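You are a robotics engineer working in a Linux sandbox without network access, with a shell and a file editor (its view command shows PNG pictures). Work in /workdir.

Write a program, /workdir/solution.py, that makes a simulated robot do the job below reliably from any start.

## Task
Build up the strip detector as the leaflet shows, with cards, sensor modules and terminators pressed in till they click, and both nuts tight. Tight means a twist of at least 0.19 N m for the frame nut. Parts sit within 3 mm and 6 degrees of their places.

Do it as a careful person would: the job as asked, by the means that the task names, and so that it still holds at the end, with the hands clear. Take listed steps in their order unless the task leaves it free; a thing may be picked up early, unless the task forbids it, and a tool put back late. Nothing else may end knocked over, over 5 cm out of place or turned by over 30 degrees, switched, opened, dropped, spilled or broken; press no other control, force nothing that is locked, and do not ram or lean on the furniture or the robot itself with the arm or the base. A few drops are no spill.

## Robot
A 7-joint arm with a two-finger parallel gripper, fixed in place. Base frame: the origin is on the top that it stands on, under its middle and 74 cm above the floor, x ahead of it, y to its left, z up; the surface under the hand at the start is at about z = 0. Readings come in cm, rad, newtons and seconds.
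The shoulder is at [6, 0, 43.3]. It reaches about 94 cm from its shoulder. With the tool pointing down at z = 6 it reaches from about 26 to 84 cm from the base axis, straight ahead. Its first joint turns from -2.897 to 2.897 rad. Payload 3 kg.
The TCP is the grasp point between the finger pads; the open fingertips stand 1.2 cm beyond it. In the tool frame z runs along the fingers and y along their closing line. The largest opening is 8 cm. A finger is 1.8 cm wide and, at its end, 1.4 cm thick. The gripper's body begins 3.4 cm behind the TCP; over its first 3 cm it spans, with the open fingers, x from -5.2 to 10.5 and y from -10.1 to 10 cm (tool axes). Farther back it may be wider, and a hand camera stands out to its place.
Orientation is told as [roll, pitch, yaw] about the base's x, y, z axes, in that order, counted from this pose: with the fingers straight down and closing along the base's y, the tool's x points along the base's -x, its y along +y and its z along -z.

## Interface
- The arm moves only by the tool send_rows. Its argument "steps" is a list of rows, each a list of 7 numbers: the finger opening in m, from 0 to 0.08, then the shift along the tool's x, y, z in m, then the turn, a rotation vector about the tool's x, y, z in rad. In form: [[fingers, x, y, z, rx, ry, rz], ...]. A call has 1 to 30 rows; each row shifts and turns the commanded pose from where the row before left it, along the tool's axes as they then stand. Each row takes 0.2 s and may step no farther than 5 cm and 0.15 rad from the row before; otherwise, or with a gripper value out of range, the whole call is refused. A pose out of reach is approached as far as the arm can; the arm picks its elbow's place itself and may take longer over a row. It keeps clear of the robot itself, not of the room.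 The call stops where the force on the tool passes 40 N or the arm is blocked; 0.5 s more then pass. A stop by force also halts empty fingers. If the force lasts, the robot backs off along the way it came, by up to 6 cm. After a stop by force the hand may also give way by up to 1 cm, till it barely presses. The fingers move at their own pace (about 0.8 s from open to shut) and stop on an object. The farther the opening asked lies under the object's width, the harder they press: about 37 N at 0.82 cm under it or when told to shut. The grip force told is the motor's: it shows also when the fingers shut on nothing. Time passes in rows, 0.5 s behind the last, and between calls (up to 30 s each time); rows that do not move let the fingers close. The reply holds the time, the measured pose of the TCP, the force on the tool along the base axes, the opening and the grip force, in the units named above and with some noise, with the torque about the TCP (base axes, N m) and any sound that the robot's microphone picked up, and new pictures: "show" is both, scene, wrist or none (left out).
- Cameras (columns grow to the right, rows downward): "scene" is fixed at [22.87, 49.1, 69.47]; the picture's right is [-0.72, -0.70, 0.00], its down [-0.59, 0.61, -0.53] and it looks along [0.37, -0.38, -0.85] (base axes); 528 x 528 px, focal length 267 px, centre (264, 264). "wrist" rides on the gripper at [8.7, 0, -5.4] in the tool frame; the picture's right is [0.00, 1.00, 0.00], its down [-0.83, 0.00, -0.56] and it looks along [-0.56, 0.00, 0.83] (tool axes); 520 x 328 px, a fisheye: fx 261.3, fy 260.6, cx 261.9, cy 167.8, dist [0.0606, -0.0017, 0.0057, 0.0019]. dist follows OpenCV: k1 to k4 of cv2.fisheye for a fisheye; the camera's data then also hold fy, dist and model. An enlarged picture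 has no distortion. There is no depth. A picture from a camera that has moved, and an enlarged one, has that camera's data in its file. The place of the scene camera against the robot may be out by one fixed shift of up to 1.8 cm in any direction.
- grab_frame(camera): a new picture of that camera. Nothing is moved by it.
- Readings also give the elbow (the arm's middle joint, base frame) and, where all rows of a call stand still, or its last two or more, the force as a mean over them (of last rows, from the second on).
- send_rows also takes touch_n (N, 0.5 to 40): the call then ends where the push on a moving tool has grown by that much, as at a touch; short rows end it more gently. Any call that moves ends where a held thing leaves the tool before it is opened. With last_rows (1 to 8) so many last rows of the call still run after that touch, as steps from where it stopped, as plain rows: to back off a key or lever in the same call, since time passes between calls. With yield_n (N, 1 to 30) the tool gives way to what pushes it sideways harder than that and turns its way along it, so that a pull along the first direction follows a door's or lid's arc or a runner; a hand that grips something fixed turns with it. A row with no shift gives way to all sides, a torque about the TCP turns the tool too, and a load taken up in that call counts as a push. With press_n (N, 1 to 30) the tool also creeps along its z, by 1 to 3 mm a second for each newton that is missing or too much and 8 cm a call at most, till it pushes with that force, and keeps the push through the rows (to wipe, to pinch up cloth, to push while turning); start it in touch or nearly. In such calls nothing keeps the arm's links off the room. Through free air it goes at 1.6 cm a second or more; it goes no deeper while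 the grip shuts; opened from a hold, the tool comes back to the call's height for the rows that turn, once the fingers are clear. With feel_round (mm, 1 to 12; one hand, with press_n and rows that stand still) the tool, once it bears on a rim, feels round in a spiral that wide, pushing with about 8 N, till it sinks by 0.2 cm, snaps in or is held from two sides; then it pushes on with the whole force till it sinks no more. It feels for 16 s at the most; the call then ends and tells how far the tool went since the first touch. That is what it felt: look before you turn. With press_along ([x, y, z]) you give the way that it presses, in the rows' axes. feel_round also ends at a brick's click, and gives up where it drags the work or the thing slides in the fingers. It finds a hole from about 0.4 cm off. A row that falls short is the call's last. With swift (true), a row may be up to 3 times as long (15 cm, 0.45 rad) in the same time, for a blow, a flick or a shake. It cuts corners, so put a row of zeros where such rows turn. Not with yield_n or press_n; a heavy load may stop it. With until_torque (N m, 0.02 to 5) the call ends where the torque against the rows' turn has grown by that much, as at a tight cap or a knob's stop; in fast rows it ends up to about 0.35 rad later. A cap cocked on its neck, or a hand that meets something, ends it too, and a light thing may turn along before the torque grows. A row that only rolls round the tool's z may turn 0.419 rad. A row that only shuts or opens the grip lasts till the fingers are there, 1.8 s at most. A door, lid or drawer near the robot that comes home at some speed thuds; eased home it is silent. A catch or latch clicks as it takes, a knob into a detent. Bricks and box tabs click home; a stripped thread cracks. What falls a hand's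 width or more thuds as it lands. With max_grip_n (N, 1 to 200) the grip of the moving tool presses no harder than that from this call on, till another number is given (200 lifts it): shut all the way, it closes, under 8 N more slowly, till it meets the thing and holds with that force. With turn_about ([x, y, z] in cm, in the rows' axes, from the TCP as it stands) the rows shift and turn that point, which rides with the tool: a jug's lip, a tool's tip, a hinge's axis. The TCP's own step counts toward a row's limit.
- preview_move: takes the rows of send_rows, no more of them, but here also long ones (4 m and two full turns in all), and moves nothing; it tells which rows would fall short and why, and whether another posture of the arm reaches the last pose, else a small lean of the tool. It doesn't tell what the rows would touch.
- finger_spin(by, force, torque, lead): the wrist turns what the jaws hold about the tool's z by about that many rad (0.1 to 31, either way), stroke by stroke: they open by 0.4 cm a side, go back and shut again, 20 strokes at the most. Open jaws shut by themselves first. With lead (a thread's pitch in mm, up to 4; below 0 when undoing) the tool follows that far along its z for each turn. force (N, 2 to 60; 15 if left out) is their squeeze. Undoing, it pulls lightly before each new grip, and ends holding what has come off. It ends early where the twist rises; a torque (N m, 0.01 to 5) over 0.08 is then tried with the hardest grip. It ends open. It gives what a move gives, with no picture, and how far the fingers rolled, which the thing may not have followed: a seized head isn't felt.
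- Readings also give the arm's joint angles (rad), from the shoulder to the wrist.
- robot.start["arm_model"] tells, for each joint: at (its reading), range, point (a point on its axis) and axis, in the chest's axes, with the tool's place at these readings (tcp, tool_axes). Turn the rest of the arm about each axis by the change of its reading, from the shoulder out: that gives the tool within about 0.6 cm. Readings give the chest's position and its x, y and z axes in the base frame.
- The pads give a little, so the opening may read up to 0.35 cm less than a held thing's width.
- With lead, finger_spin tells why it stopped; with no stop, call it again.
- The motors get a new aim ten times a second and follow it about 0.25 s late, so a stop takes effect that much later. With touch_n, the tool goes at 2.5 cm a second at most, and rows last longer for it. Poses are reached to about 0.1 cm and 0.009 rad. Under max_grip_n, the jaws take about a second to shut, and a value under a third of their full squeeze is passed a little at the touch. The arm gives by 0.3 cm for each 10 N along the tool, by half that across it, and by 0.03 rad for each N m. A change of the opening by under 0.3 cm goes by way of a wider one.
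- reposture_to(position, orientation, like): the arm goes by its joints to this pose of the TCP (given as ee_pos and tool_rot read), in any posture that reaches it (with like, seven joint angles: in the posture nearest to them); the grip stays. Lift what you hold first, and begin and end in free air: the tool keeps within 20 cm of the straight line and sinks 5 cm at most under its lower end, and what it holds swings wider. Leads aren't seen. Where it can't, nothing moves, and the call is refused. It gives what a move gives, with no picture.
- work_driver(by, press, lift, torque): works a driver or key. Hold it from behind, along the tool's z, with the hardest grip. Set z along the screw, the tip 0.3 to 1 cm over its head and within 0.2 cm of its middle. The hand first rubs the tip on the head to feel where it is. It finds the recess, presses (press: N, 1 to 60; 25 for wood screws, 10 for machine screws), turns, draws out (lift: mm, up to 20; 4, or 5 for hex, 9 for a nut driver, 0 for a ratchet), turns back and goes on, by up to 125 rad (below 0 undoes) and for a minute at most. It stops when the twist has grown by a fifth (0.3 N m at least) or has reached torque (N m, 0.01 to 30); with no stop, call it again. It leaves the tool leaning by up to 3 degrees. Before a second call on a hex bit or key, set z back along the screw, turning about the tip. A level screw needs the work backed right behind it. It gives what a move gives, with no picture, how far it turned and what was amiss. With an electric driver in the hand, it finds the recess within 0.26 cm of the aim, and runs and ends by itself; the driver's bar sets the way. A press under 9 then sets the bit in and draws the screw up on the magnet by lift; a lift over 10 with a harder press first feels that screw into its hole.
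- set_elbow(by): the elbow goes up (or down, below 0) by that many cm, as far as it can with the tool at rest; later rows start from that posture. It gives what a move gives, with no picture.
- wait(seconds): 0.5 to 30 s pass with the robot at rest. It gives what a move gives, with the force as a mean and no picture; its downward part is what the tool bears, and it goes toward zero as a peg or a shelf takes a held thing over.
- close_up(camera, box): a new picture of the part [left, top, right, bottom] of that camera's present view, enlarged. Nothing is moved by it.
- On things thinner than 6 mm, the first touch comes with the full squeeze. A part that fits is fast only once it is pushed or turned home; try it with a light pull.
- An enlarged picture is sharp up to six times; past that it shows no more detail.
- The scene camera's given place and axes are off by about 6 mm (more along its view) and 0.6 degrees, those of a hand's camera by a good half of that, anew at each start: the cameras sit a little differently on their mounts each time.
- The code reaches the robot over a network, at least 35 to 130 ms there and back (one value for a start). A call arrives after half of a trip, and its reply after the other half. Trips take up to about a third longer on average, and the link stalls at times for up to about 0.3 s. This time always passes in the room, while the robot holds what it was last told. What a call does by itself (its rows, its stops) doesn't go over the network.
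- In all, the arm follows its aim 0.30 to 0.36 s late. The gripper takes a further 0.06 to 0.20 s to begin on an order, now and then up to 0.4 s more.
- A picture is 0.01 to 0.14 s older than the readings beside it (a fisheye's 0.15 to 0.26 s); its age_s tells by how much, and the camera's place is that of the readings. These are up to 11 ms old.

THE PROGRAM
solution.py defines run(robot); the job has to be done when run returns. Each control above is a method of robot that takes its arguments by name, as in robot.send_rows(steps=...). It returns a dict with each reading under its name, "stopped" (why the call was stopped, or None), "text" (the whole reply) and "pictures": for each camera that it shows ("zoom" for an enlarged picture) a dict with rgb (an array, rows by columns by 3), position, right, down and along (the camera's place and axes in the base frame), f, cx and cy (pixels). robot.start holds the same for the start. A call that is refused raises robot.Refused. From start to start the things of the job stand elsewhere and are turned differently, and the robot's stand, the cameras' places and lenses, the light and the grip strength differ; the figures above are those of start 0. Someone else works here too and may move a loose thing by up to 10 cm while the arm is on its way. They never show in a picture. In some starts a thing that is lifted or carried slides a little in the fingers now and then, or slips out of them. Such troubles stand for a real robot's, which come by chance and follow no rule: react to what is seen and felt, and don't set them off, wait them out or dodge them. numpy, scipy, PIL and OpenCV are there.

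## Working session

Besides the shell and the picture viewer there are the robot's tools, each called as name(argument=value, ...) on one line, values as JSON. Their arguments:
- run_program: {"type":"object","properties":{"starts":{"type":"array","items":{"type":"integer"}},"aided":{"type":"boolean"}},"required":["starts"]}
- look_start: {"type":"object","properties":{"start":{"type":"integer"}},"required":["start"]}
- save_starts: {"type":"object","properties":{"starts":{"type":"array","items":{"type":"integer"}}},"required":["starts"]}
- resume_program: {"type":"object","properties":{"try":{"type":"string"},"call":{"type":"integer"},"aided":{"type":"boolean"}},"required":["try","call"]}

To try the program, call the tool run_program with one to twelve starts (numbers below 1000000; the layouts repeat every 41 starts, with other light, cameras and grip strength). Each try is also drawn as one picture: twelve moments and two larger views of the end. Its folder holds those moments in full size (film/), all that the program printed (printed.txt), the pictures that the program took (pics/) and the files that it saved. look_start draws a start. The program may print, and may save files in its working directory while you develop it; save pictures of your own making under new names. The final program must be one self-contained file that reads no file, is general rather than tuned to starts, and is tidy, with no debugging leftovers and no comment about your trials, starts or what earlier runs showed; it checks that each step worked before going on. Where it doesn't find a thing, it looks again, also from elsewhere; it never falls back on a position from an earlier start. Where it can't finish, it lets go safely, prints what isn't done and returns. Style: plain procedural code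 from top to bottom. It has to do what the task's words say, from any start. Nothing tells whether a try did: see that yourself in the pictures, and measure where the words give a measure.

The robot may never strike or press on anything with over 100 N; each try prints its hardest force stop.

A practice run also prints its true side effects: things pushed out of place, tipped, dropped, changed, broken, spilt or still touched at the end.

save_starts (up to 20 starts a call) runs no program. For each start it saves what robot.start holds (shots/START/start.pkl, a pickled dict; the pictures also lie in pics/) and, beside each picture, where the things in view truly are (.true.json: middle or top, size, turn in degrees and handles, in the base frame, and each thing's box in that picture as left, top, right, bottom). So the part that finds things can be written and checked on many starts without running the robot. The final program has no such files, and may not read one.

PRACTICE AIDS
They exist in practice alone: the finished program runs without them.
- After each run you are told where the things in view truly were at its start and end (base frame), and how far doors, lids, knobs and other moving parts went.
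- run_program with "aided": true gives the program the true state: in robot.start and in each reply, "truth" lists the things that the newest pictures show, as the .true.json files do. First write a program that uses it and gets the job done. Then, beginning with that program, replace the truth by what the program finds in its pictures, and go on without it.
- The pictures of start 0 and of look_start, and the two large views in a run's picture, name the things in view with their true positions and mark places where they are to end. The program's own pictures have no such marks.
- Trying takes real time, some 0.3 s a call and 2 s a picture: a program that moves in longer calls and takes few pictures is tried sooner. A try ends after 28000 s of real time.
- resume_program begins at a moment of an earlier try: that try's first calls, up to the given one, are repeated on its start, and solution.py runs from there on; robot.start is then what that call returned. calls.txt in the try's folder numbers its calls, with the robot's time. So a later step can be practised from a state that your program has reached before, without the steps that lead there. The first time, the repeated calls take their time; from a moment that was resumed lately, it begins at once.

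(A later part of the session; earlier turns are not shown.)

View /workdir/pics/m.png

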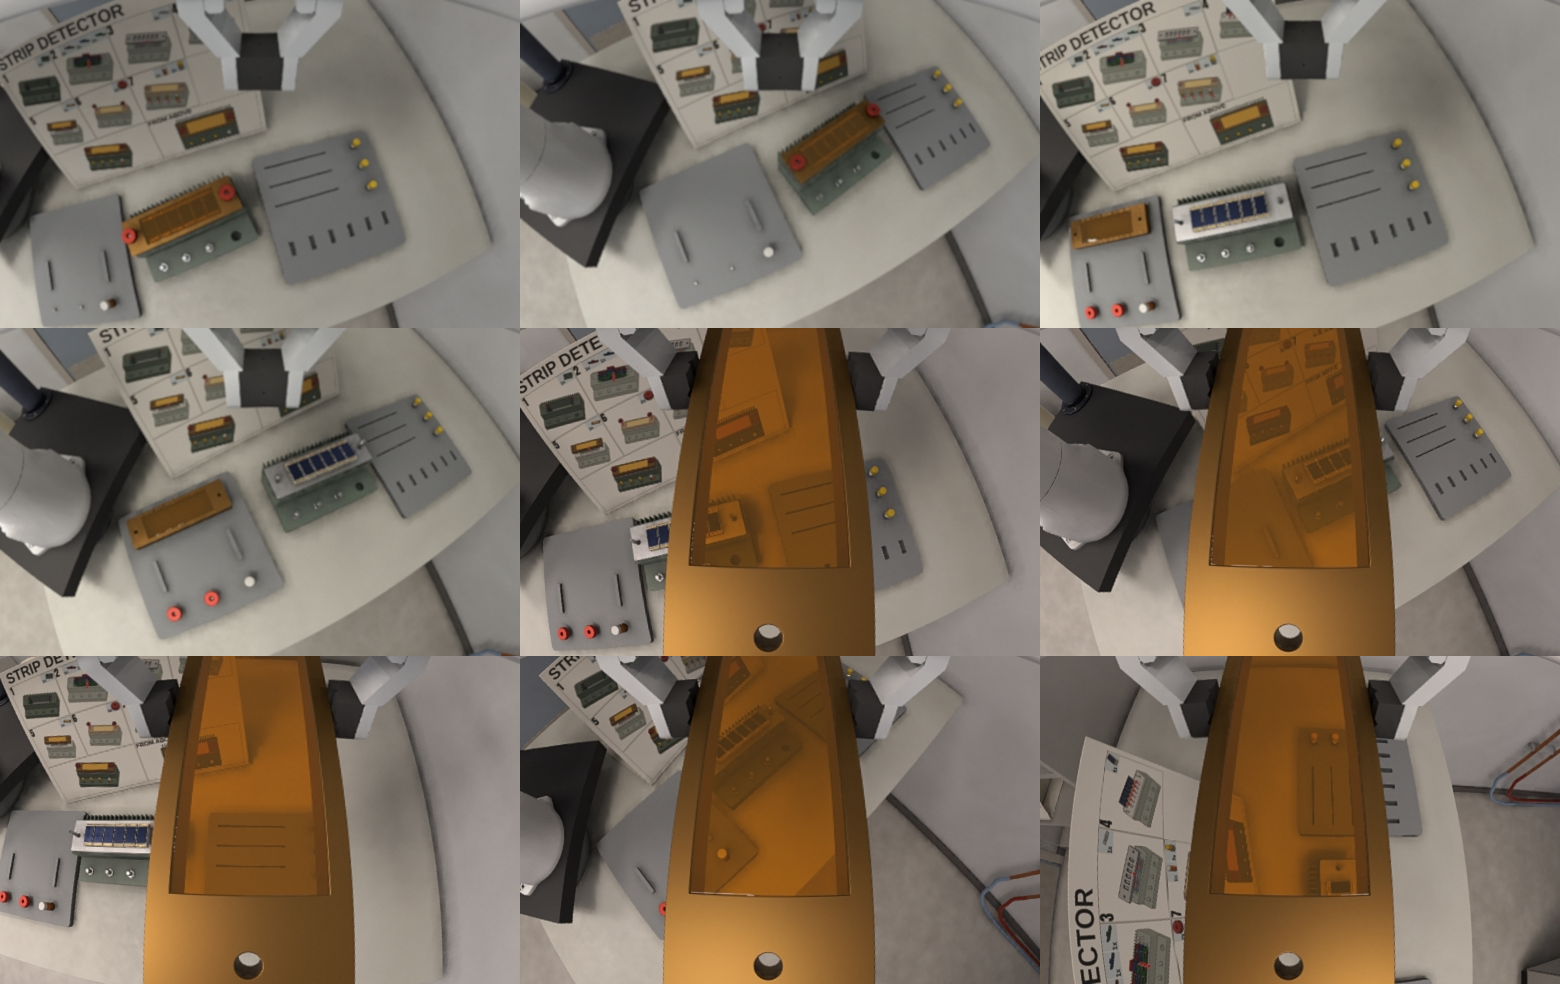

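```bash
cd /workdir; cat src/a_head.py src/b_models.py src/c_vision.py
```

```text
"""Builds up the strip detector. Lengths are in cm and angles in degrees unless noted."""
from contextlib import suppress

import cv2
import numpy as np
from scipy.ndimage import gaussian_filter1d, maximum_filter1d
from scipy.spatial.transform import Rotation

S = {}  # the robot, its last reply, and what has been seen and done so far


class Failed(Exception):
    """A step that could not be done."""


class Missed(Failed):
    """A step that is worth another try, beginning with a new look for the part."""


# ---------------------------------------------------------------- frames and shapes

def frame(position=(0, 0, 0), angles=(0, 0, 0)):
    """A pose as a 4 x 4 matrix, from a position and roll, pitch, yaw."""
    pose = np.eye(4)
    pose[:3, :3] = Rotation.from_euler('xyz', angles, degrees=True).as_matrix()
    pose[:3, 3] = position
    return pose


def angles_of(pose):
    return Rotation.from_matrix(pose[:3, :3]).as_euler('xyz', degrees=True)


def yaw_of(pose):
    return angles_of(pose)[2]


def facing(angle, toward):
    """An angle or its opposite, whichever is nearer to a direction."""
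    return angle + 180 * round((toward - angle) / 180)


def place(pose, points):
    return np.asarray(points, float) @ pose[:3, :3].T + pose[:3, 3]


def nudged(pose, change):
    return pose @ frame(change[:3], change[3:])


def block(u, v, length, width, low, high, corner=0.0):
    """The corners of a box; with equal sides and the largest corner radius, of a cylinder."""
    points = []
    for quarter, (a, b) in enumerate([(1, 1), (-1, 1), (-1, -1), (1, -1)]):
        for t in (quarter + np.linspace(0, 1, 7 if 2 * corner == width else 3 if corner else 1)) * np.pi / 2:
            points += [(u + a * (length / 2 - corner) + corner * np.cos(t),
                        v + b * (width / 2 - corner) + corner * np.sin(t), z) for z in {low, high}]
    return np.array(points)


def drum(u, v, diameter, low, high):
    return block(u, v, diameter, diameter, low, high, diameter / 2)


# ---------------------------------------------------------------- the things
# A thing's own frame has u along its length, v across it and z up from its foot. The hand's frame
# has its origin at the TCP, u pointing away from the camera, v along the closing line and z up.

BOARD = 1.2  # height of the boards that the parts wait on
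TWIST = 0.27  # N m, that the nuts are tightened with
NUT_DOWN = 7.8  # height of a tight nut's foot
SLOTS = [1.6, 0.0, -1.6]
STUDS = [(-8.42, 0), (8.42, 0)]
PLUGS = [(-7.2, -6), (-2.8, -6), (1.6, -6)]
WELL = (6.6, -6)
POCKETS = [(2.1 * k - 5.25, 0) for k in range(6)]
HEXAGON = np.array([(0.75 * np.sin(t), 0.75 * np.cos(t), z) for t in np.arange(6) * np.pi / 3 for z in (2.2, 2.5)])
HANDLE = np.r_[block(0, 0, 2.98, 0.78, 3.1, 4.3), block(0, 0, 2.8, 0.6, 3.0, 4.4)]

# outlines: convex shapes and the colour inside them    solids: what can hide its own outlines
# patch: colour, height, lengths and widths of its look from above    rest: where its foot lies on its board
# grip: height of the TCP, opening to come with, width    forces (N): to feel for its place, to put it in
# way: height of its foot where it meets its place, where it has entered, and where the fingers let go
HOUSING = {
    'outlines': [*[(block(u, v, 0.8, 0.8, 5.43, 5.43), 'any') for u in (-6.7, 6.7) for v in SLOTS],
                 (block(0, 0, 12.3, 5.0, 5.4, 5.4), 'any'), (block(0, 0, 20, 6.6, 5.4, 5.4, 0.3), 'any'),
                 (block(0, -5.65, 20, 4.7, 2.2, 2.2, 0.3), 'any'), (drum(*WELL, 1.68, 2.15, 2.15), 'dark'),
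                 *[(HEXAGON + [u, v, 0], 'any') for u, v in PLUGS]],
    'solids': [*[block(0, v, 20, 0.8, 0, 5.4) for v in (-2.9, 2.9)], block(0, -5.65, 20, 4.7, 0, 2.15),
               *[block(u, 0, 3.85, 6.6, 0, 5.4) for u in (-8.075, 8.075)],
               *[drum(*at, 0.6, 5.4, 8.9) for at in STUDS], *[drum(*at, 0.8, 2.5, 3.6) for at in PLUGS]],
    'patch': ('green', 3.5, (18.5, 26), (9, 17))}

PARTS = {
    **{colour + ' card': {
        'outlines': [(block(0, 0, 12.2, 0.2, 0.65, 3.0), colour), (HANDLE, colour)],
        'solids': [block(0, 0, 12.2, 0.2, 0.65, 3.0), HANDLE],
        'patch': (colour, 2.6, (10.5, 15), (0.5, 5.5)), 'rest': 0.3, 'grip': (4.6, 2.4, 0.72),
        'way': (4.75, 4.25, 2.25), 'forces': (3, 8)} for colour in ('red', 'blue', 'green')},
    'cold plate': {
        'outlines': [(block(0, 0, 19.4, 5.8, 0.8, 0.8, 0.3), 'any'),
                     *[(drum(*at, 0.8, 0.8, 0.8), 'any') for at in STUDS],
                     *[(block(*at, 1.0, 2.6, 0.8, 0.8), 'any') for at in POCKETS]],
        'solids': [block(0, 0, 19.4, 5.8, 0, 0.8)],
        'patch': ('light', 0.8, (17.5, 22), (5, 7.5)), 'rest': 1.9, 'grip': (1.08, 7.2, 5.78),
        'way': (8.9, 8.45, 5.52), 'forces': (4, 8)},
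    'sensor module': {
        'outlines': [(block(0, 0, 1.85, 3.0, 1.64, 1.64), 'blue'), (block(0, 0, 1.96, 3.97, 0.51, 1.6), 'any'),
                     *[(block(0, v, 1.7, 0.25, 1.62, 1.62), 'amber') for v in (-1.75, 1.75)]],
        'solids': [block(0, 0, 1.96, 3.97, 0.51, 1.6)],
        'patch': ('blue', 1.6, (2.4, 3.7), (1.3, 2.4)), 'rest': 0.75, 'grip': (1.85, 5.2, 3.9),
        'way': (6.22, 6.0, 5.75), 'forces': (10, 16)},
    'window frame': {
        'outlines': [(block(0, 0, 19.4, 5.8, 0, 1.6, 0.3), 'amber'), (block(0, 0, 13.2, 4.4, 1.6, 1.6), 'any'),
                     *[(drum(*at, 0.7, 1.6, 1.6), 'any') for at in STUDS]],
        'solids': [block(0, 0, 19.4, 5.8, 0, 1.6)],
        'patch': ('amber', 1.0, (17.5, 23), (5, 8.5)), 'rest': 1.2, 'grip': (1.5, 7.2, 5.76),
        'way': (8.9, 8.45, 6.2), 'forces': (4, 10)},
    'nut': {
        'outlines': [(drum(0, 0, 2.43, 0.65, 1.62), 'red'), (drum(0, 0, 0.66, 1.61, 1.61), 'any')],
        'solids': [drum(0, 0, 1.7, 0, 1.6)],
        'patch': ('red', 1.2, (2.1, 4), (2.0, 3.3)), 'rest': 1.2, 'grip': (1.7, 3.8, 2.4),
        'way': (8.9, 8.5, 8.25), 'forces': (7, 5)},
    'drying capsule': {
        'outlines': [(drum(0, 0, 1.59, 3.25, 4.0), 'any'), (drum(0, 0, 1.6, 0.15, 3.25), 'amber')],
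        'solids': [drum(0, 0, 1.3, 3.25, 4.0)],
        'patch': ('light', 3.8, (1.3, 2.8), (1.2, 2.2)), 'rest': 0.3, 'grip': (3.8, 3.2, 1.48),
        'way': (2.2, 1.8, 0.6), 'forces': (5, 6)},
    'terminator': {
        'outlines': [(np.r_[drum(0, 0, 1.31, 1.27, 2.59), drum(0, 0, 0.95, 2.7, 2.7)], 'yellow'),
                     (drum(0, 0, 1.5, 0.04, 1.18), 'any')],
        'solids': [drum(0, 0, 1.2, 1.2, 2.45)],
        'patch': ('yellow', 2.0, (1.0, 3.3), (0.9, 2.0)), 'rest': 1.2, 'grip': (2.5, 3.0, 1.2),
        'way': (3.6, 3.15, 2.55), 'forces': (8, 12)}}
ROUND = ('nut', 'drying capsule', 'terminator')
LONG = ('cold plate', 'window frame')
LATCHING = ('sensor module', 'terminator')


def finger_shapes(opening):
    return [shape for side in (-1, 1) for shape in (
        block(0, side * (opening / 2 + 0.72), 2.0, 1.56, -1.15, 1.0),
        block(0, side * (opening / 2 + 1.3), 2.2, 2.7, 0.6, 2.2),
        block(0, side * (opening / 2 + 2.2), 2.6, 4.4, 2.0, 4.0))]


def finger_model(opening):
    """The light and the dark stripe on the side of each fingertip that faces the camera."""
    return {'solids': [], 'outlines': [(block(-0.9, side * (opening / 2 + out), 0, width, -0.88, 0.65), shade)
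                                       for side in (-1, 1) for out, width, shade in ((1.15, 0.48, 'light'), (0.46, 0.9, 'dark'))]}


def corners_of(model):
    return np.vstack([corners for corners, _ in model['outlines']])


def bulk(name, pose):
    """A part as solids that hide what lies behind it."""
    return [(pose, corners) for corners, _ in PARTS[name]['outlines'][:2]] + [(pose, PARTS[name]['solids'][0])]


# ---------------------------------------------------------------- measuring in pictures

def camera_of(pic):
    """The camera's pose for a picture, corrected for how the camera sits on its mount."""
    pose = np.eye(4)
    left, _, right = np.linalg.svd(np.array([pic['right'], pic['down'], pic['along']]).T)
    pose[:3, :3], pose[:3, 3] = left @ right, pic['position']
    return nudged(pose, S['mount'])


def project(pic, points, camera=None):
    """Pixels (array indices) of points of the base frame."""
    c = place(np.linalg.inv(camera_of(pic) if camera is None else camera), points)
    if 'dist' in pic:
        radius = np.hypot(c[..., 0], c[..., 1]) + 1e-9
        angle = np.arctan2(radius, c[..., 2])
        scale = angle * np.polyval([*pic['dist'][::-1], 1], angle ** 2) / radius
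    else:
        scale = 1 / np.maximum(c[..., 2], 0.5)
    return c[..., :2] * scale[..., None] * [pic['f'], pic.get('fy', pic['f'])] + [pic['cx'] - 0.5, pic['cy'] - 0.5]


def tint(rgb, name):
    """How much each pixel has of a colour, about 0 for grey and 1 for the parts of that colour."""
    r, g, b = np.moveaxis(rgb.astype(np.float32), -1, 0)
    if name in ('light', 'dark'):
        return np.log(r + g + b + 30) * (1 if name == 'light' else -1)
    excess = {'red': lambda: 2.5 * (r - np.maximum(g, b) - np.maximum(g - b, 0)),
              'green': lambda: 4.0 * (g - np.maximum(r, b)),
              'blue': lambda: 4.0 * (b - np.maximum(r, g)),
              'yellow': lambda: 3.0 * (g - b - np.abs(r - g)),
              'amber': lambda: 2.5 * (r - b)}[name]()
    return excess / (r + g + b + 30)


def hidden(points, eye, solids):
    """Which points are covered, seen from the eye, by the boxes round the solids (pose, corners)."""
    covered = np.zeros(len(points), bool)
    for pose, corners in solids:
        back = np.linalg.inv(pose)
        start = place(back, eye)
        ray = place(back, points) - start + 1e-9
        a, b = (corners.min(0) - start) / ray, (corners.max(0) - start) / ray
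        enter, leave = np.minimum(a, b).max(1), np.maximum(a, b).min(1)
        covered |= (enter < leave) & (leave > 0) & (enter < 1 - 0.15 / np.linalg.norm(ray, axis=1))
    return covered


def contour(pic, model, pose, solids):
    """Points on a model's visible outlines, with their pixels, outward normals and colours."""
    eye = camera_of(pic)[:3, 3]
    solids = [*pic['fingers'], *solids, *[(pose, corners) for corners in model['solids']]]
    points, normals, colours = [], [], []
    for corners, colour in model['outlines']:
        pixels = project(pic, place(pose, corners))
        hull = cv2.convexHull(pixels.astype(np.float32), returnPoints=False)[:, 0]
        sides = pixels[np.roll(hull, -1)] - pixels[hull]
        lengths = np.linalg.norm(sides, axis=1) + 1e-9
        ends = np.cumsum(np.sqrt(lengths))
        count = int(np.clip(1.8 * np.sqrt(lengths.sum()), 12, 100))
        along = (np.arange(count) + 0.5) * ends[-1] / count
        k = np.searchsorted(ends, along)
        share = ((ends[k] - along) / np.sqrt(lengths[k]))[:, None]
        points.append(share * corners[hull[k]] + (1 - share) * corners[np.roll(hull, -1)[k]])
        normals.append(sides[k][:, ::-1] * [1, -1] / lengths[k, None])
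        colours += [colour] * count
    points, normals, colours = np.vstack(points), np.vstack(normals), np.array(colours)
    pixels = project(pic, place(pose, points))
    keep = np.all((pixels > 4) & (pixels < np.array(pic['rgb'].shape[1::-1]) - 5), axis=1)
    keep &= ~hidden(place(pose, points), eye, solids)
    return points[keep], pixels[keep], normals[keep], colours[keep]


def edge_strength(pic, pixels, normals, colours, span):
    """For each point, how sharply the picture changes at each pixel along its normal."""
    steps, across = np.arange(-span, span + 1), np.arange(-2, 3)
    tangents = normals[:, ::-1] * [1, -1]
    at = (pixels[:, None, None] + steps[:, None, None] * normals[:, None, None]
          + across[:, None] * tangents[:, None, None]).reshape(len(pixels), -1, 2).astype(np.float32)
    rgb = cv2.remap(pic['rgb'].astype(np.float32), at, None, cv2.INTER_LINEAR, borderMode=cv2.BORDER_REPLICATE)
    rgb = rgb.reshape(len(pixels), len(steps), len(across), 3).mean(2)
    slope = gaussian_filter1d(rgb, 1.0, axis=1, order=1, mode='nearest')
    level = gaussian_filter1d(rgb.mean(2), 2.0, axis=1, mode='nearest') + 15
    strength = np.linalg.norm(slope, axis=2) / level
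    for colour in set(colours) - {'any'}:
        rows = colours == colour
        if colour in ('light', 'dark'):
            strength[rows] *= slope[rows].sum(2) * (-1 if colour == 'light' else 1) > 0
        else:
            strength[rows] = np.maximum(0, -gaussian_filter1d(tint(rgb[rows], colour), 1.0, axis=1, order=1))
    return strength


def leverage(pic, points, normals, pose, of_mount=False):
    """How many pixels each point moves along its normal for a unit change of the pose (or mount)."""
    camera, world = camera_of(pic), place(pose, points)
    moved = [project(pic, world, nudged(camera, d)) if of_mount else project(pic, place(nudged(pose, d), points), camera)
             for d in np.eye(6) * 0.01]
    return ((np.array(moved) - project(pic, world, camera)) * normals).sum(2).T / 0.01


def pixel_size(pic, points):
    return np.linalg.norm(points - pic['position'], axis=1) / pic['f']


def search(pic, model, pose, reach, solids):
    """The pose within reach (u, v, z, roll, pitch, yaw) whose outlines lie best on edges."""
    points, pixels, normals, colours = contour(pic, model, pose, solids)
    if len(points) < 10:
        return pose
    lever = leverage(pic, points, normals, pose)
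    sweep = np.percentile(np.abs(lever), 90, axis=0) * reach
    counts = np.clip(np.ceil(sweep / 2), 0, 12).astype(int)
    grid = np.stack(np.meshgrid(*[np.linspace(-r, r, 2 * n + 1) for r, n in zip(reach, counts)]), -1).reshape(-1, 6)
    span = int(min((np.abs(lever) @ reach).max(), 200)) + 4
    strength = edge_strength(pic, pixels, normals, colours, span)
    slack = max(1.0, 0.5 * (sweep / np.maximum(counts, 1)).max())
    score = maximum_filter1d(strength / (strength + 0.05), 2 * int(slack) + 1, axis=1)
    score = gaussian_filter1d(score, slack, axis=1)
    score -= score.mean(1, keepdims=True)
    offsets = np.clip(np.rint(grid @ lever.T).astype(int) + span, 0, 2 * span)
    total = score[np.arange(len(points)), offsets].mean(1)
    total -= 0.01 * ((grid / np.maximum(reach, 1e-6)) ** 2).sum(1)
    return nudged(pose, grid[total.argmax()])


def match(pic, model, pose, solids, window):
    """Outline points, their normals, and the pixel offsets to the edges near them (nan for none)."""
    points, pixels, normals, colours = contour(pic, model, pose, solids)
    if not len(points):
        return points, normals, np.zeros(0)
    width = np.maximum(1.5, window / pixel_size(pic, place(pose, points)))[:, None]
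    span = int(2 * width.max()) + 4
    strength = edge_strength(pic, pixels, normals, colours, span)
    before, here, after = strength[:, :-2], strength[:, 1:-1], strength[:, 2:]
    steps = np.arange(1 - span, span)
    merit = np.sqrt(here) * np.exp(-0.5 * (steps / width) ** 2)
    merit *= (here >= before) & (here > after) & (here > 0.018) & (np.abs(steps) <= 2 * width)
    at = np.arange(len(points)), merit.argmax(1)
    offsets = steps[at[1]] + 0.5 * (after[at] - before[at]) / np.maximum(2 * here[at] - before[at] - after[at], 1e-9)
    return points, normals, np.where(merit[at] > 0, offsets, np.nan)


def solve(lever, offsets, spread, drift, noise):
    """Robust least squares for a change that undoes the offsets, given the spread of each unknown."""
    change = np.zeros(len(spread))
    for _ in range(6):
        weight = min(1, 25 / max(len(offsets), 1)) / (noise ** 2 + (offsets - lever @ change) ** 2)
        prior = 1 / np.maximum(spread, 1e-5) ** 2
        change = np.linalg.solve((lever.T * weight) @ lever + np.diag(prior), (lever.T * weight) @ offsets - prior * drift)
    return change


def fit(pic, model, pose, reach, solids=(), spread=None):
    """Fits a model to a picture. Gives its pose and the share of its outlines that were seen there."""
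    reach = np.array(reach, float)
    spread = reach if spread is None else np.array(spread, float)
    first, pose = pose, search(pic, model, pose, reach, solids)
    for window in (0.1, 0.06, 0.04, 0.04):
        points, normals, offsets = match(pic, model, pose, solids, window)
        found = np.isfinite(offsets)
        if found.sum() < 10:
            return first, 0.0
        size = pixel_size(pic, place(pose, points))
        noise = np.maximum(0.02, 0.001 * size * pic['f'])
        drift = np.linalg.inv(first) @ pose
        lever = leverage(pic, points, normals, pose) * size[:, None]
        pose = nudged(pose, solve(lever[found], (offsets * size)[found], spread,
                                  np.r_[drift[:3, 3], angles_of(drift)], noise[found]))
    return pose, np.mean(np.abs(offsets * size) < 2.5 * noise)


def calibrate(views, housing):
    """Finds how the camera sits, from views (picture, model, fitted pose) of the fingers and the housing."""
    edges = []
    for pic, model, pose in views:
        points, normals, offsets = match(pic, model, pose, (), 0.04)
        found = np.isfinite(offsets)
        pixels = project(pic, place(pose, points)) + offsets[:, None] * normals
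        edges.append((pic, model is HOUSING, points[found], normals[found], pixels[found]))
    for noise in (0.1, 0.02, 0.02, 0.02):
        levers, offsets = [], []
        for pic, of_housing, points, normals, pixels in edges:
            pose = housing if of_housing else pic['hand']
            size = pixel_size(pic, place(pose, points)) * (1 if of_housing else 2)
            levers.append(size[:, None] * np.c_[leverage(pic, points, normals, pose) * of_housing,
                                                leverage(pic, points, normals, pose, of_mount=True)])
            offsets.append(size * ((pixels - project(pic, place(pose, points))) * normals).sum(1))
        change = solve(np.vstack(levers), np.concatenate(offsets), np.array([5, 5, 0, 0, 0, 20, 2, 2, 2, 0.5, 0.5, 0.5]),
                       np.r_[np.zeros(6), S['mount']], noise)
        housing, S['mount'] = nudged(housing, change[:6]), S['mount'] + change[6:]
    return housing


def patches(pic, patch, foot):
    """Where a picture shows patches of a thing's colour and size: x, y, angle of the long side, clearness."""
    colour, height, lengths, widths = patch
    cell, corner = 0.2, np.array([8.0, -35.0])
    grid = np.stack(np.meshgrid(np.arange(450), np.arange(520)), -1) * cell + corner
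    pixels = project(pic, np.dstack([grid, np.full(grid.shape[:2], foot + height)])).astype(np.float32)
    level = cv2.GaussianBlur(tint(cv2.remap(pic['rgb'], pixels, None, cv2.INTER_LINEAR), colour), (0, 0), 0.7)
    groups = []
    for limit in np.arange(5.0, 6.7, 0.05) if colour == 'light' else np.linspace(-0.2, 1.0, 33) ** 3 + np.linspace(-0.06, 0.3, 33):
        for border in cv2.findContours((level > limit).astype(np.uint8), cv2.RETR_LIST, cv2.CHAIN_APPROX_NONE)[0]:
            if len(border) * cell < 1.2 * lengths[0]:
                continue
            centre, (a, b), angle = cv2.minAreaRect(border)
            length, width = (max(a, b) + 1) * cell, (min(a, b) + 1) * cell
            filled = cv2.contourArea(border, oriented=True) < -0.2 * a * b
            if filled and lengths[0] < length < lengths[1] and widths[0] < width < widths[1]:
                spot = np.r_[np.array(centre) * cell + corner, angle + 90 * (b > a)]
                near = [group for group in groups if np.hypot(*(group[0] - spot)[:2]) < 0.5 + 0.05 * length]
                if near:
                    near[0].append(spot)
                else:
                    groups.append([spot])
    return [np.r_[group[len(group) // 2], len(group)] for group in groups if len(group) > 1]
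```

```bash
cd /workdir; cat src/d_motion.py src/e_look.py
```

```text
# ---------------------------------------------------------------- moving

TOOL = np.diag([-1.0, 1.0, -1.0, 1.0])  # the tool's axes in the hand's frame
TRAVEL = 15.0  # height of the TCP at which a held part clears the housing
HIGH = 40.0  # height of the TCP at which the hand clears the leaflet


def hand():
    return frame(S['reply']['ee_pos'], np.degrees(S['reply']['tool_rot']))


def reading():
    """The hand's x, y, z, roll, pitch and yaw, with the yaw counted as far as the wrist is wound."""
    now = np.r_[S['reply']['ee_pos'], np.degrees(S['reply']['tool_rot'])]
    wound = np.degrees(np.dot(S['reply']['joint angles'], [1, 0, 1, 0, -1, 0, -1]))
    now[5] += 360 * round((wound - now[5]) / 360)
    return now


def take_reply(reply):
    S['reply'] = reply
    S['clicked'] |= any(sound in reply['text'].partition('heard:')[2] for sound in ('snap', 'click'))


def drive(goal, step=4.0, turn=8.0, hold=0, **options):
    """Moves in a straight line to x, y, z, roll, pitch, yaw. Tells whether nothing stopped the hand.

    Rows count from the commanded pose, so that is kept track of; slow, free moves correct it."""
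    way = goal - S['aim']
    count = int(np.ceil(max(np.linalg.norm(way[:3]) / step, np.linalg.norm(way[3:]) / turn, 0.5)))
    tools = [frame(at[:3], at[3:]) @ TOOL for at in np.linspace(S['aim'], goal, count + 1)]
    changes = [np.linalg.inv(a) @ b for a, b in zip(tools, tools[1:])] + [np.eye(4)] * hold
    rows = np.array([[S['fingers'] / 100, *c[:3, 3] / 100, *Rotation.from_matrix(c[:3, :3]).as_rotvec()] for c in changes])
    for first in range(0, len(rows), 30):
        take_reply(S['robot'].send_rows(steps=rows[first:first + 30].round(8).tolist(), **options))
        if S['reply']['stopped']:
            break
    stopped, error = S['reply']['stopped'] or '', reading() - goal
    if stopped and 'touch_n' in options:
        S['aim'] = goal + way * np.clip(error[:3] @ way[:3] / (way[:3] @ way[:3] + 1e-9), -1, 0)
    elif stopped or 'out of reach' in S['reply']['text'] or np.any(np.abs(error) > [1, 1, 1, 2, 2, 2]):
        S['aim'] = reading()
    else:
        S['aim'] = goal + error * (0.35 if step <= 1 and not options else 0)
    if S['held'] and S['reply']['opening'] < PARTS[S['held']]['grip'][2] - 0.45:
        name, S['held'] = S['held'], None
        raise Missed(f'the {name} slipped out of the fingers')
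    if 'left the tool' in stopped:
        return drive(goal, step, turn, hold, **options)
    return not stopped


def move(pose, **options):
    goal = np.r_[pose[:3, 3], angles_of(pose)]
    goal[5] += 360 * round((S['aim'][5] - goal[5]) / 360)
    return drive(goal, **options)


def lift_to(z, **options):
    """Moves straight up or down."""
    return drive(np.r_[S['aim'][:2], z, S['aim'][3:]], **options)


def raised(pose, z):
    return frame((*pose[:2, 3], z), angles_of(pose))


def travel(pose):
    """Goes to a pose by way of a height that clears the work, and comes to rest there."""
    goal = np.r_[pose[:2, 3], max(pose[2, 3], TRAVEL), angles_of(pose)]
    goal[5] = (goal[5] + 90) % 360 - 90
    if S['aim'][2] < TRAVEL - 0.5 and not lift_to(TRAVEL):
        raise Failed('the hand was blocked on its way up')
    if drive(goal, hold=2 * int(pose[2, 3] >= TRAVEL)) and pose[2, 3] < TRAVEL:
        move(pose, step=2.0, hold=2)
    if np.linalg.norm(hand()[:3, 3] - pose[:3, 3]) > 1.5:
        raise Failed('the arm could not get to a place')


def set_fingers(opening):
    S['fingers'] = opening
    drive(S['aim'])


# ---------------------------------------------------------------- looking

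STATIONS = [frame((x, y, HIGH), (0, 15, yaw)) for x, y, yaw in [
    (55, 31, 120), (40, 9, 110), (62, 38, 135), (50, 0, 90), (45, 35, 45), (66, 14, 90)]]
GROUND = [(np.eye(4), block(50, 20, 300, 300, -1, BOARD))]


def picture(points=None, margin=1.0):
    """A picture from the wrist camera; with points, one enlarged to show them with a margin."""
    if points is None:
        pic = S['robot'].grab_frame(camera='wrist')['pictures']['wrist']
    else:
        camera = nudged(hand() @ S['eye'], S['mount'])
        pixels, size = project(S['lens'], points, camera), np.array(S['lens']['rgb'].shape[1::-1])
        low, high = np.clip([pixels.min(0), pixels.max(0)], 0, size)
        extra = margin * S['lens']['f'] / np.linalg.norm(points.mean(0) - camera[:3, 3])
        half = int(np.clip((high - low).max() / 2 + extra, 43, size[1] / 2))
        middle = np.clip((low + high) / 2, half, size - half).astype(int)
        pic = S['robot'].close_up(camera='wrist', box=np.r_[middle - half, middle + half].tolist())['pictures']['zoom']
    return {**pic, 'hand': hand(), 'fingers': [(hand(), shape) for shape in finger_shapes(S['reply']['opening'])]}


def in_the_way(housing, but=None):
    """The held part and the parts built into the housing, as solids."""
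    poses = [(name, housing @ pose) for name, pose in S['built'] if pose is not but]
    if S['held']:
        poses.append((S['held'], hand() @ S['grip']))
    return [solid for name, pose in poses for solid in bulk(name, pose)]


def viewpoint(point, yaw, lean, distance, forward):
    """The hand's pose that has a point at a distance from the camera, some degrees toward the fingers."""
    ray = distance * np.array([np.sin(np.radians(forward)), 0, -np.cos(np.radians(forward))])
    return frame(point, (0, lean, yaw)) @ frame(-S['eye'][:3, 3] - ray)


def confirm_housing(spot):
    """The housing's pose, if a closer look shows it at a spot, either way round."""
    seeds = [frame((*spot[:2], 0), (0, 0, spot[2] + turn)) @ frame((0, 1.75, 0)) for turn in (0, 180)]
    pic = picture(place(seeds[0], corners_of(HOUSING)), 4)
    fits = []
    for seed in seeds:
        rough, _ = fit(pic, HOUSING, seed, [2.5, 2.5, 0, 0, 0, 7], in_the_way(seed))
        fits.append(fit(pic, HOUSING, rough, [0.4, 0.4, 0, 0, 0, 1], in_the_way(rough), [1, 1, 1, 1, 1, 2]))
    pose, quality = max(fits, key=lambda found: found[1])
    return frame((*pose[:2, 3], 0), (0, 0, yaw_of(pose))) if quality > 0.6 else None


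def confirm_part(name, spot):
    """A loose part's pose, if a closer look shows it at a spot."""
    part = PARTS[name]
    ray = spot[:2] - (hand() @ S['eye'])[:2, 3]
    yaw = np.degrees(np.arctan2(ray[1], ray[0])) if name in ROUND else spot[2] + 90 * (name == 'sensor module')
    seed = frame((*spot[:2], part['rest']), (0, 0, yaw))
    if any(built == name and np.hypot(*(S['housing'] @ pose - seed)[:2, 3]) < 4 for built, pose in S['built']):
        return None
    turn = 0 if name in ROUND else 6
    pic = picture(place(seed, corners_of(part)), 2)
    pose, quality = fit(pic, part, seed, [1, 1, 0, 0, 0, turn], GROUND, [1, 1, 0.05, 3 * ('card' in name), 0, turn])
    return pose if quality > 0.6 else None


def survey(wanted):
    """Looks over the table from one place after another till the wanted things (name: number) are found.

    A thing counts when two places show its colour at the same spot, which the leaflet's pictures
    don't, and when its outlines fit there."""
    earlier = {name: [] for name in wanted}
    S['seen'].update({name: [] for name in wanted})
    for station in STATIONS:
        missing = [name for name in wanted if len(S['seen'][name]) < wanted[name]]
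        if not missing:
            return
        travel(station)
        pic = picture()
        for name in missing:
            model, seen = PARTS.get(name, HOUSING), S['seen'][name]
            spots = patches(pic, model['patch'], model.get('rest', 0))
            near = 1.2 + 0.06 * model['patch'][2][0]
            support = [max([other[3] + spot[3] for other in earlier[name] if np.hypot(*(other - spot)[:2]) < near],
                           default=0) for spot in spots]
            for k in np.argsort(support)[::-1][:wanted[name] + 3]:
                new = all(np.hypot(*(pose[:2, 3] - spots[k][:2])) > 1.5 for pose in seen)
                if support[k] and new and len(seen) < wanted[name]:
                    pose = confirm_housing(spots[k]) if model is HOUSING else confirm_part(name, spots[k])
                    seen += [] if pose is None else [pose]
            earlier[name] += spots


def find_housing():
    survey({'housing': 1})
    if not S['seen']['housing']:
        raise Failed('the housing was not found')
    S['housing'] = S['seen']['housing'][0]


def view_of_fingers():
    """Finds roughly how the camera sits from a view of the fingertips, and gives that view."""
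    set_fingers(4.0)
    for station in STATIONS:
        travel(station)
        model = finger_model(S['reply']['opening'])
        pic = {**picture(place(hand(), corners_of(model))), 'fingers': []}
        pose, quality = fit(pic, model, hand(), [1.2, 1.2, 1.2, 0, 0, 0], spread=[2, 2, 2, 0.5, 0.5, 0.5])
        if quality > 0.5:
            calibrate([(pic, model, pose)], np.eye(4))
            return pic, model, fit(pic, model, hand(), [0] * 6, spread=[2, 2, 2, 0.5, 0.5, 0.5])[0]
    raise Failed('the fingers could not be made out in the pictures')


def views_of_housing():
    """Views of the empty housing from four sides, all with the housing in one place."""
    for _ in range(3):
        views = []
        for turn, lean, distance, forward in [(90, 20, 22, 20), (150, 0, 19, 22), (80, -10, 17, 34), (-10, 0, 17, 22)]:
            travel(viewpoint(place(S['housing'], (0, 0, 5.4)), yaw_of(S['housing']) + turn, lean, distance, forward))
            pic = picture(place(S['housing'], corners_of(HOUSING)))
            pose, quality = fit(pic, HOUSING, S['housing'], [0.7, 0.7, 0, 0, 0, 1.5], spread=[1, 1, 1, 1, 1, 2])
            if quality < 0.55:
                break
            views.append((pic, HOUSING, pose))
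        else:
            return views
        find_housing()
    raise Failed('the housing could not be measured')


def slots_by_colour(views):
    """Which slot is marked with each card's colour."""
    slots = {}
    for colour in ('red', 'blue', 'green'):
        levels = [[tint(cv2.getRectSubPix(pic['rgb'], (5, 5), tuple(project(pic, place(pose, (u, v, 5.43))))), colour).mean()
                   for v in SLOTS] for pic, _, pose in views for u in (-6.7, 6.7)]
        slots[colour] = SLOTS[np.median(levels, axis=0).argmax()]
    if len(set(slots.values())) < 3:
        raise Failed('the colour marks of the slots could not be read')
    return slots


def measure_housing():
    """Measures anew where the housing stands, and the cold plate on it. Tells whether they were seen."""
    pic = picture(place(S['housing'], corners_of(HOUSING)))
    pose, quality = fit(pic, HOUSING, S['housing'], [0.7, 0.7, 0, 0, 0, 2.5], in_the_way(S['housing']), [1, 1, 0, 0, 0, 3])
    if quality < 0.5:
        return False
    S['housing'] = pose
    if S['held'] == 'sensor module':
        plate = dict(S['built'])['cold plate']
        pose, quality = fit(pic, PARTS['cold plate'], pose @ plate, [0.2, 0.2, 0, 0, 0, 1], in_the_way(pose, plate), [1, 1, 0, 0, 0, 2])
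        plate[:] = np.linalg.inv(S['housing']) @ pose
    return quality >= 0.5


def measure_held():
    """Measures how the part sits in the fingers; it may have slid or tipped since it was gripped."""
    name = S['held']
    small = name in ROUND or name == 'sensor module'
    spread = [0.04, 0.3, 0.5, 0.3, 0.7, 0 if name in ROUND else 1] if small else [0.5, 0.3, 0.5, 0.5, 5, 1]
    seed = hand() @ S['first grip']
    pic = picture(place(seed, corners_of(PARTS[name])))
    pose, quality = fit(pic, PARTS[name], seed, [0.2, 0.1, 0.7, 0, 0 if small else 5, 0], (), spread)
    if quality > 0.4:
        S['grip'] = np.linalg.inv(hand()) @ pose
```

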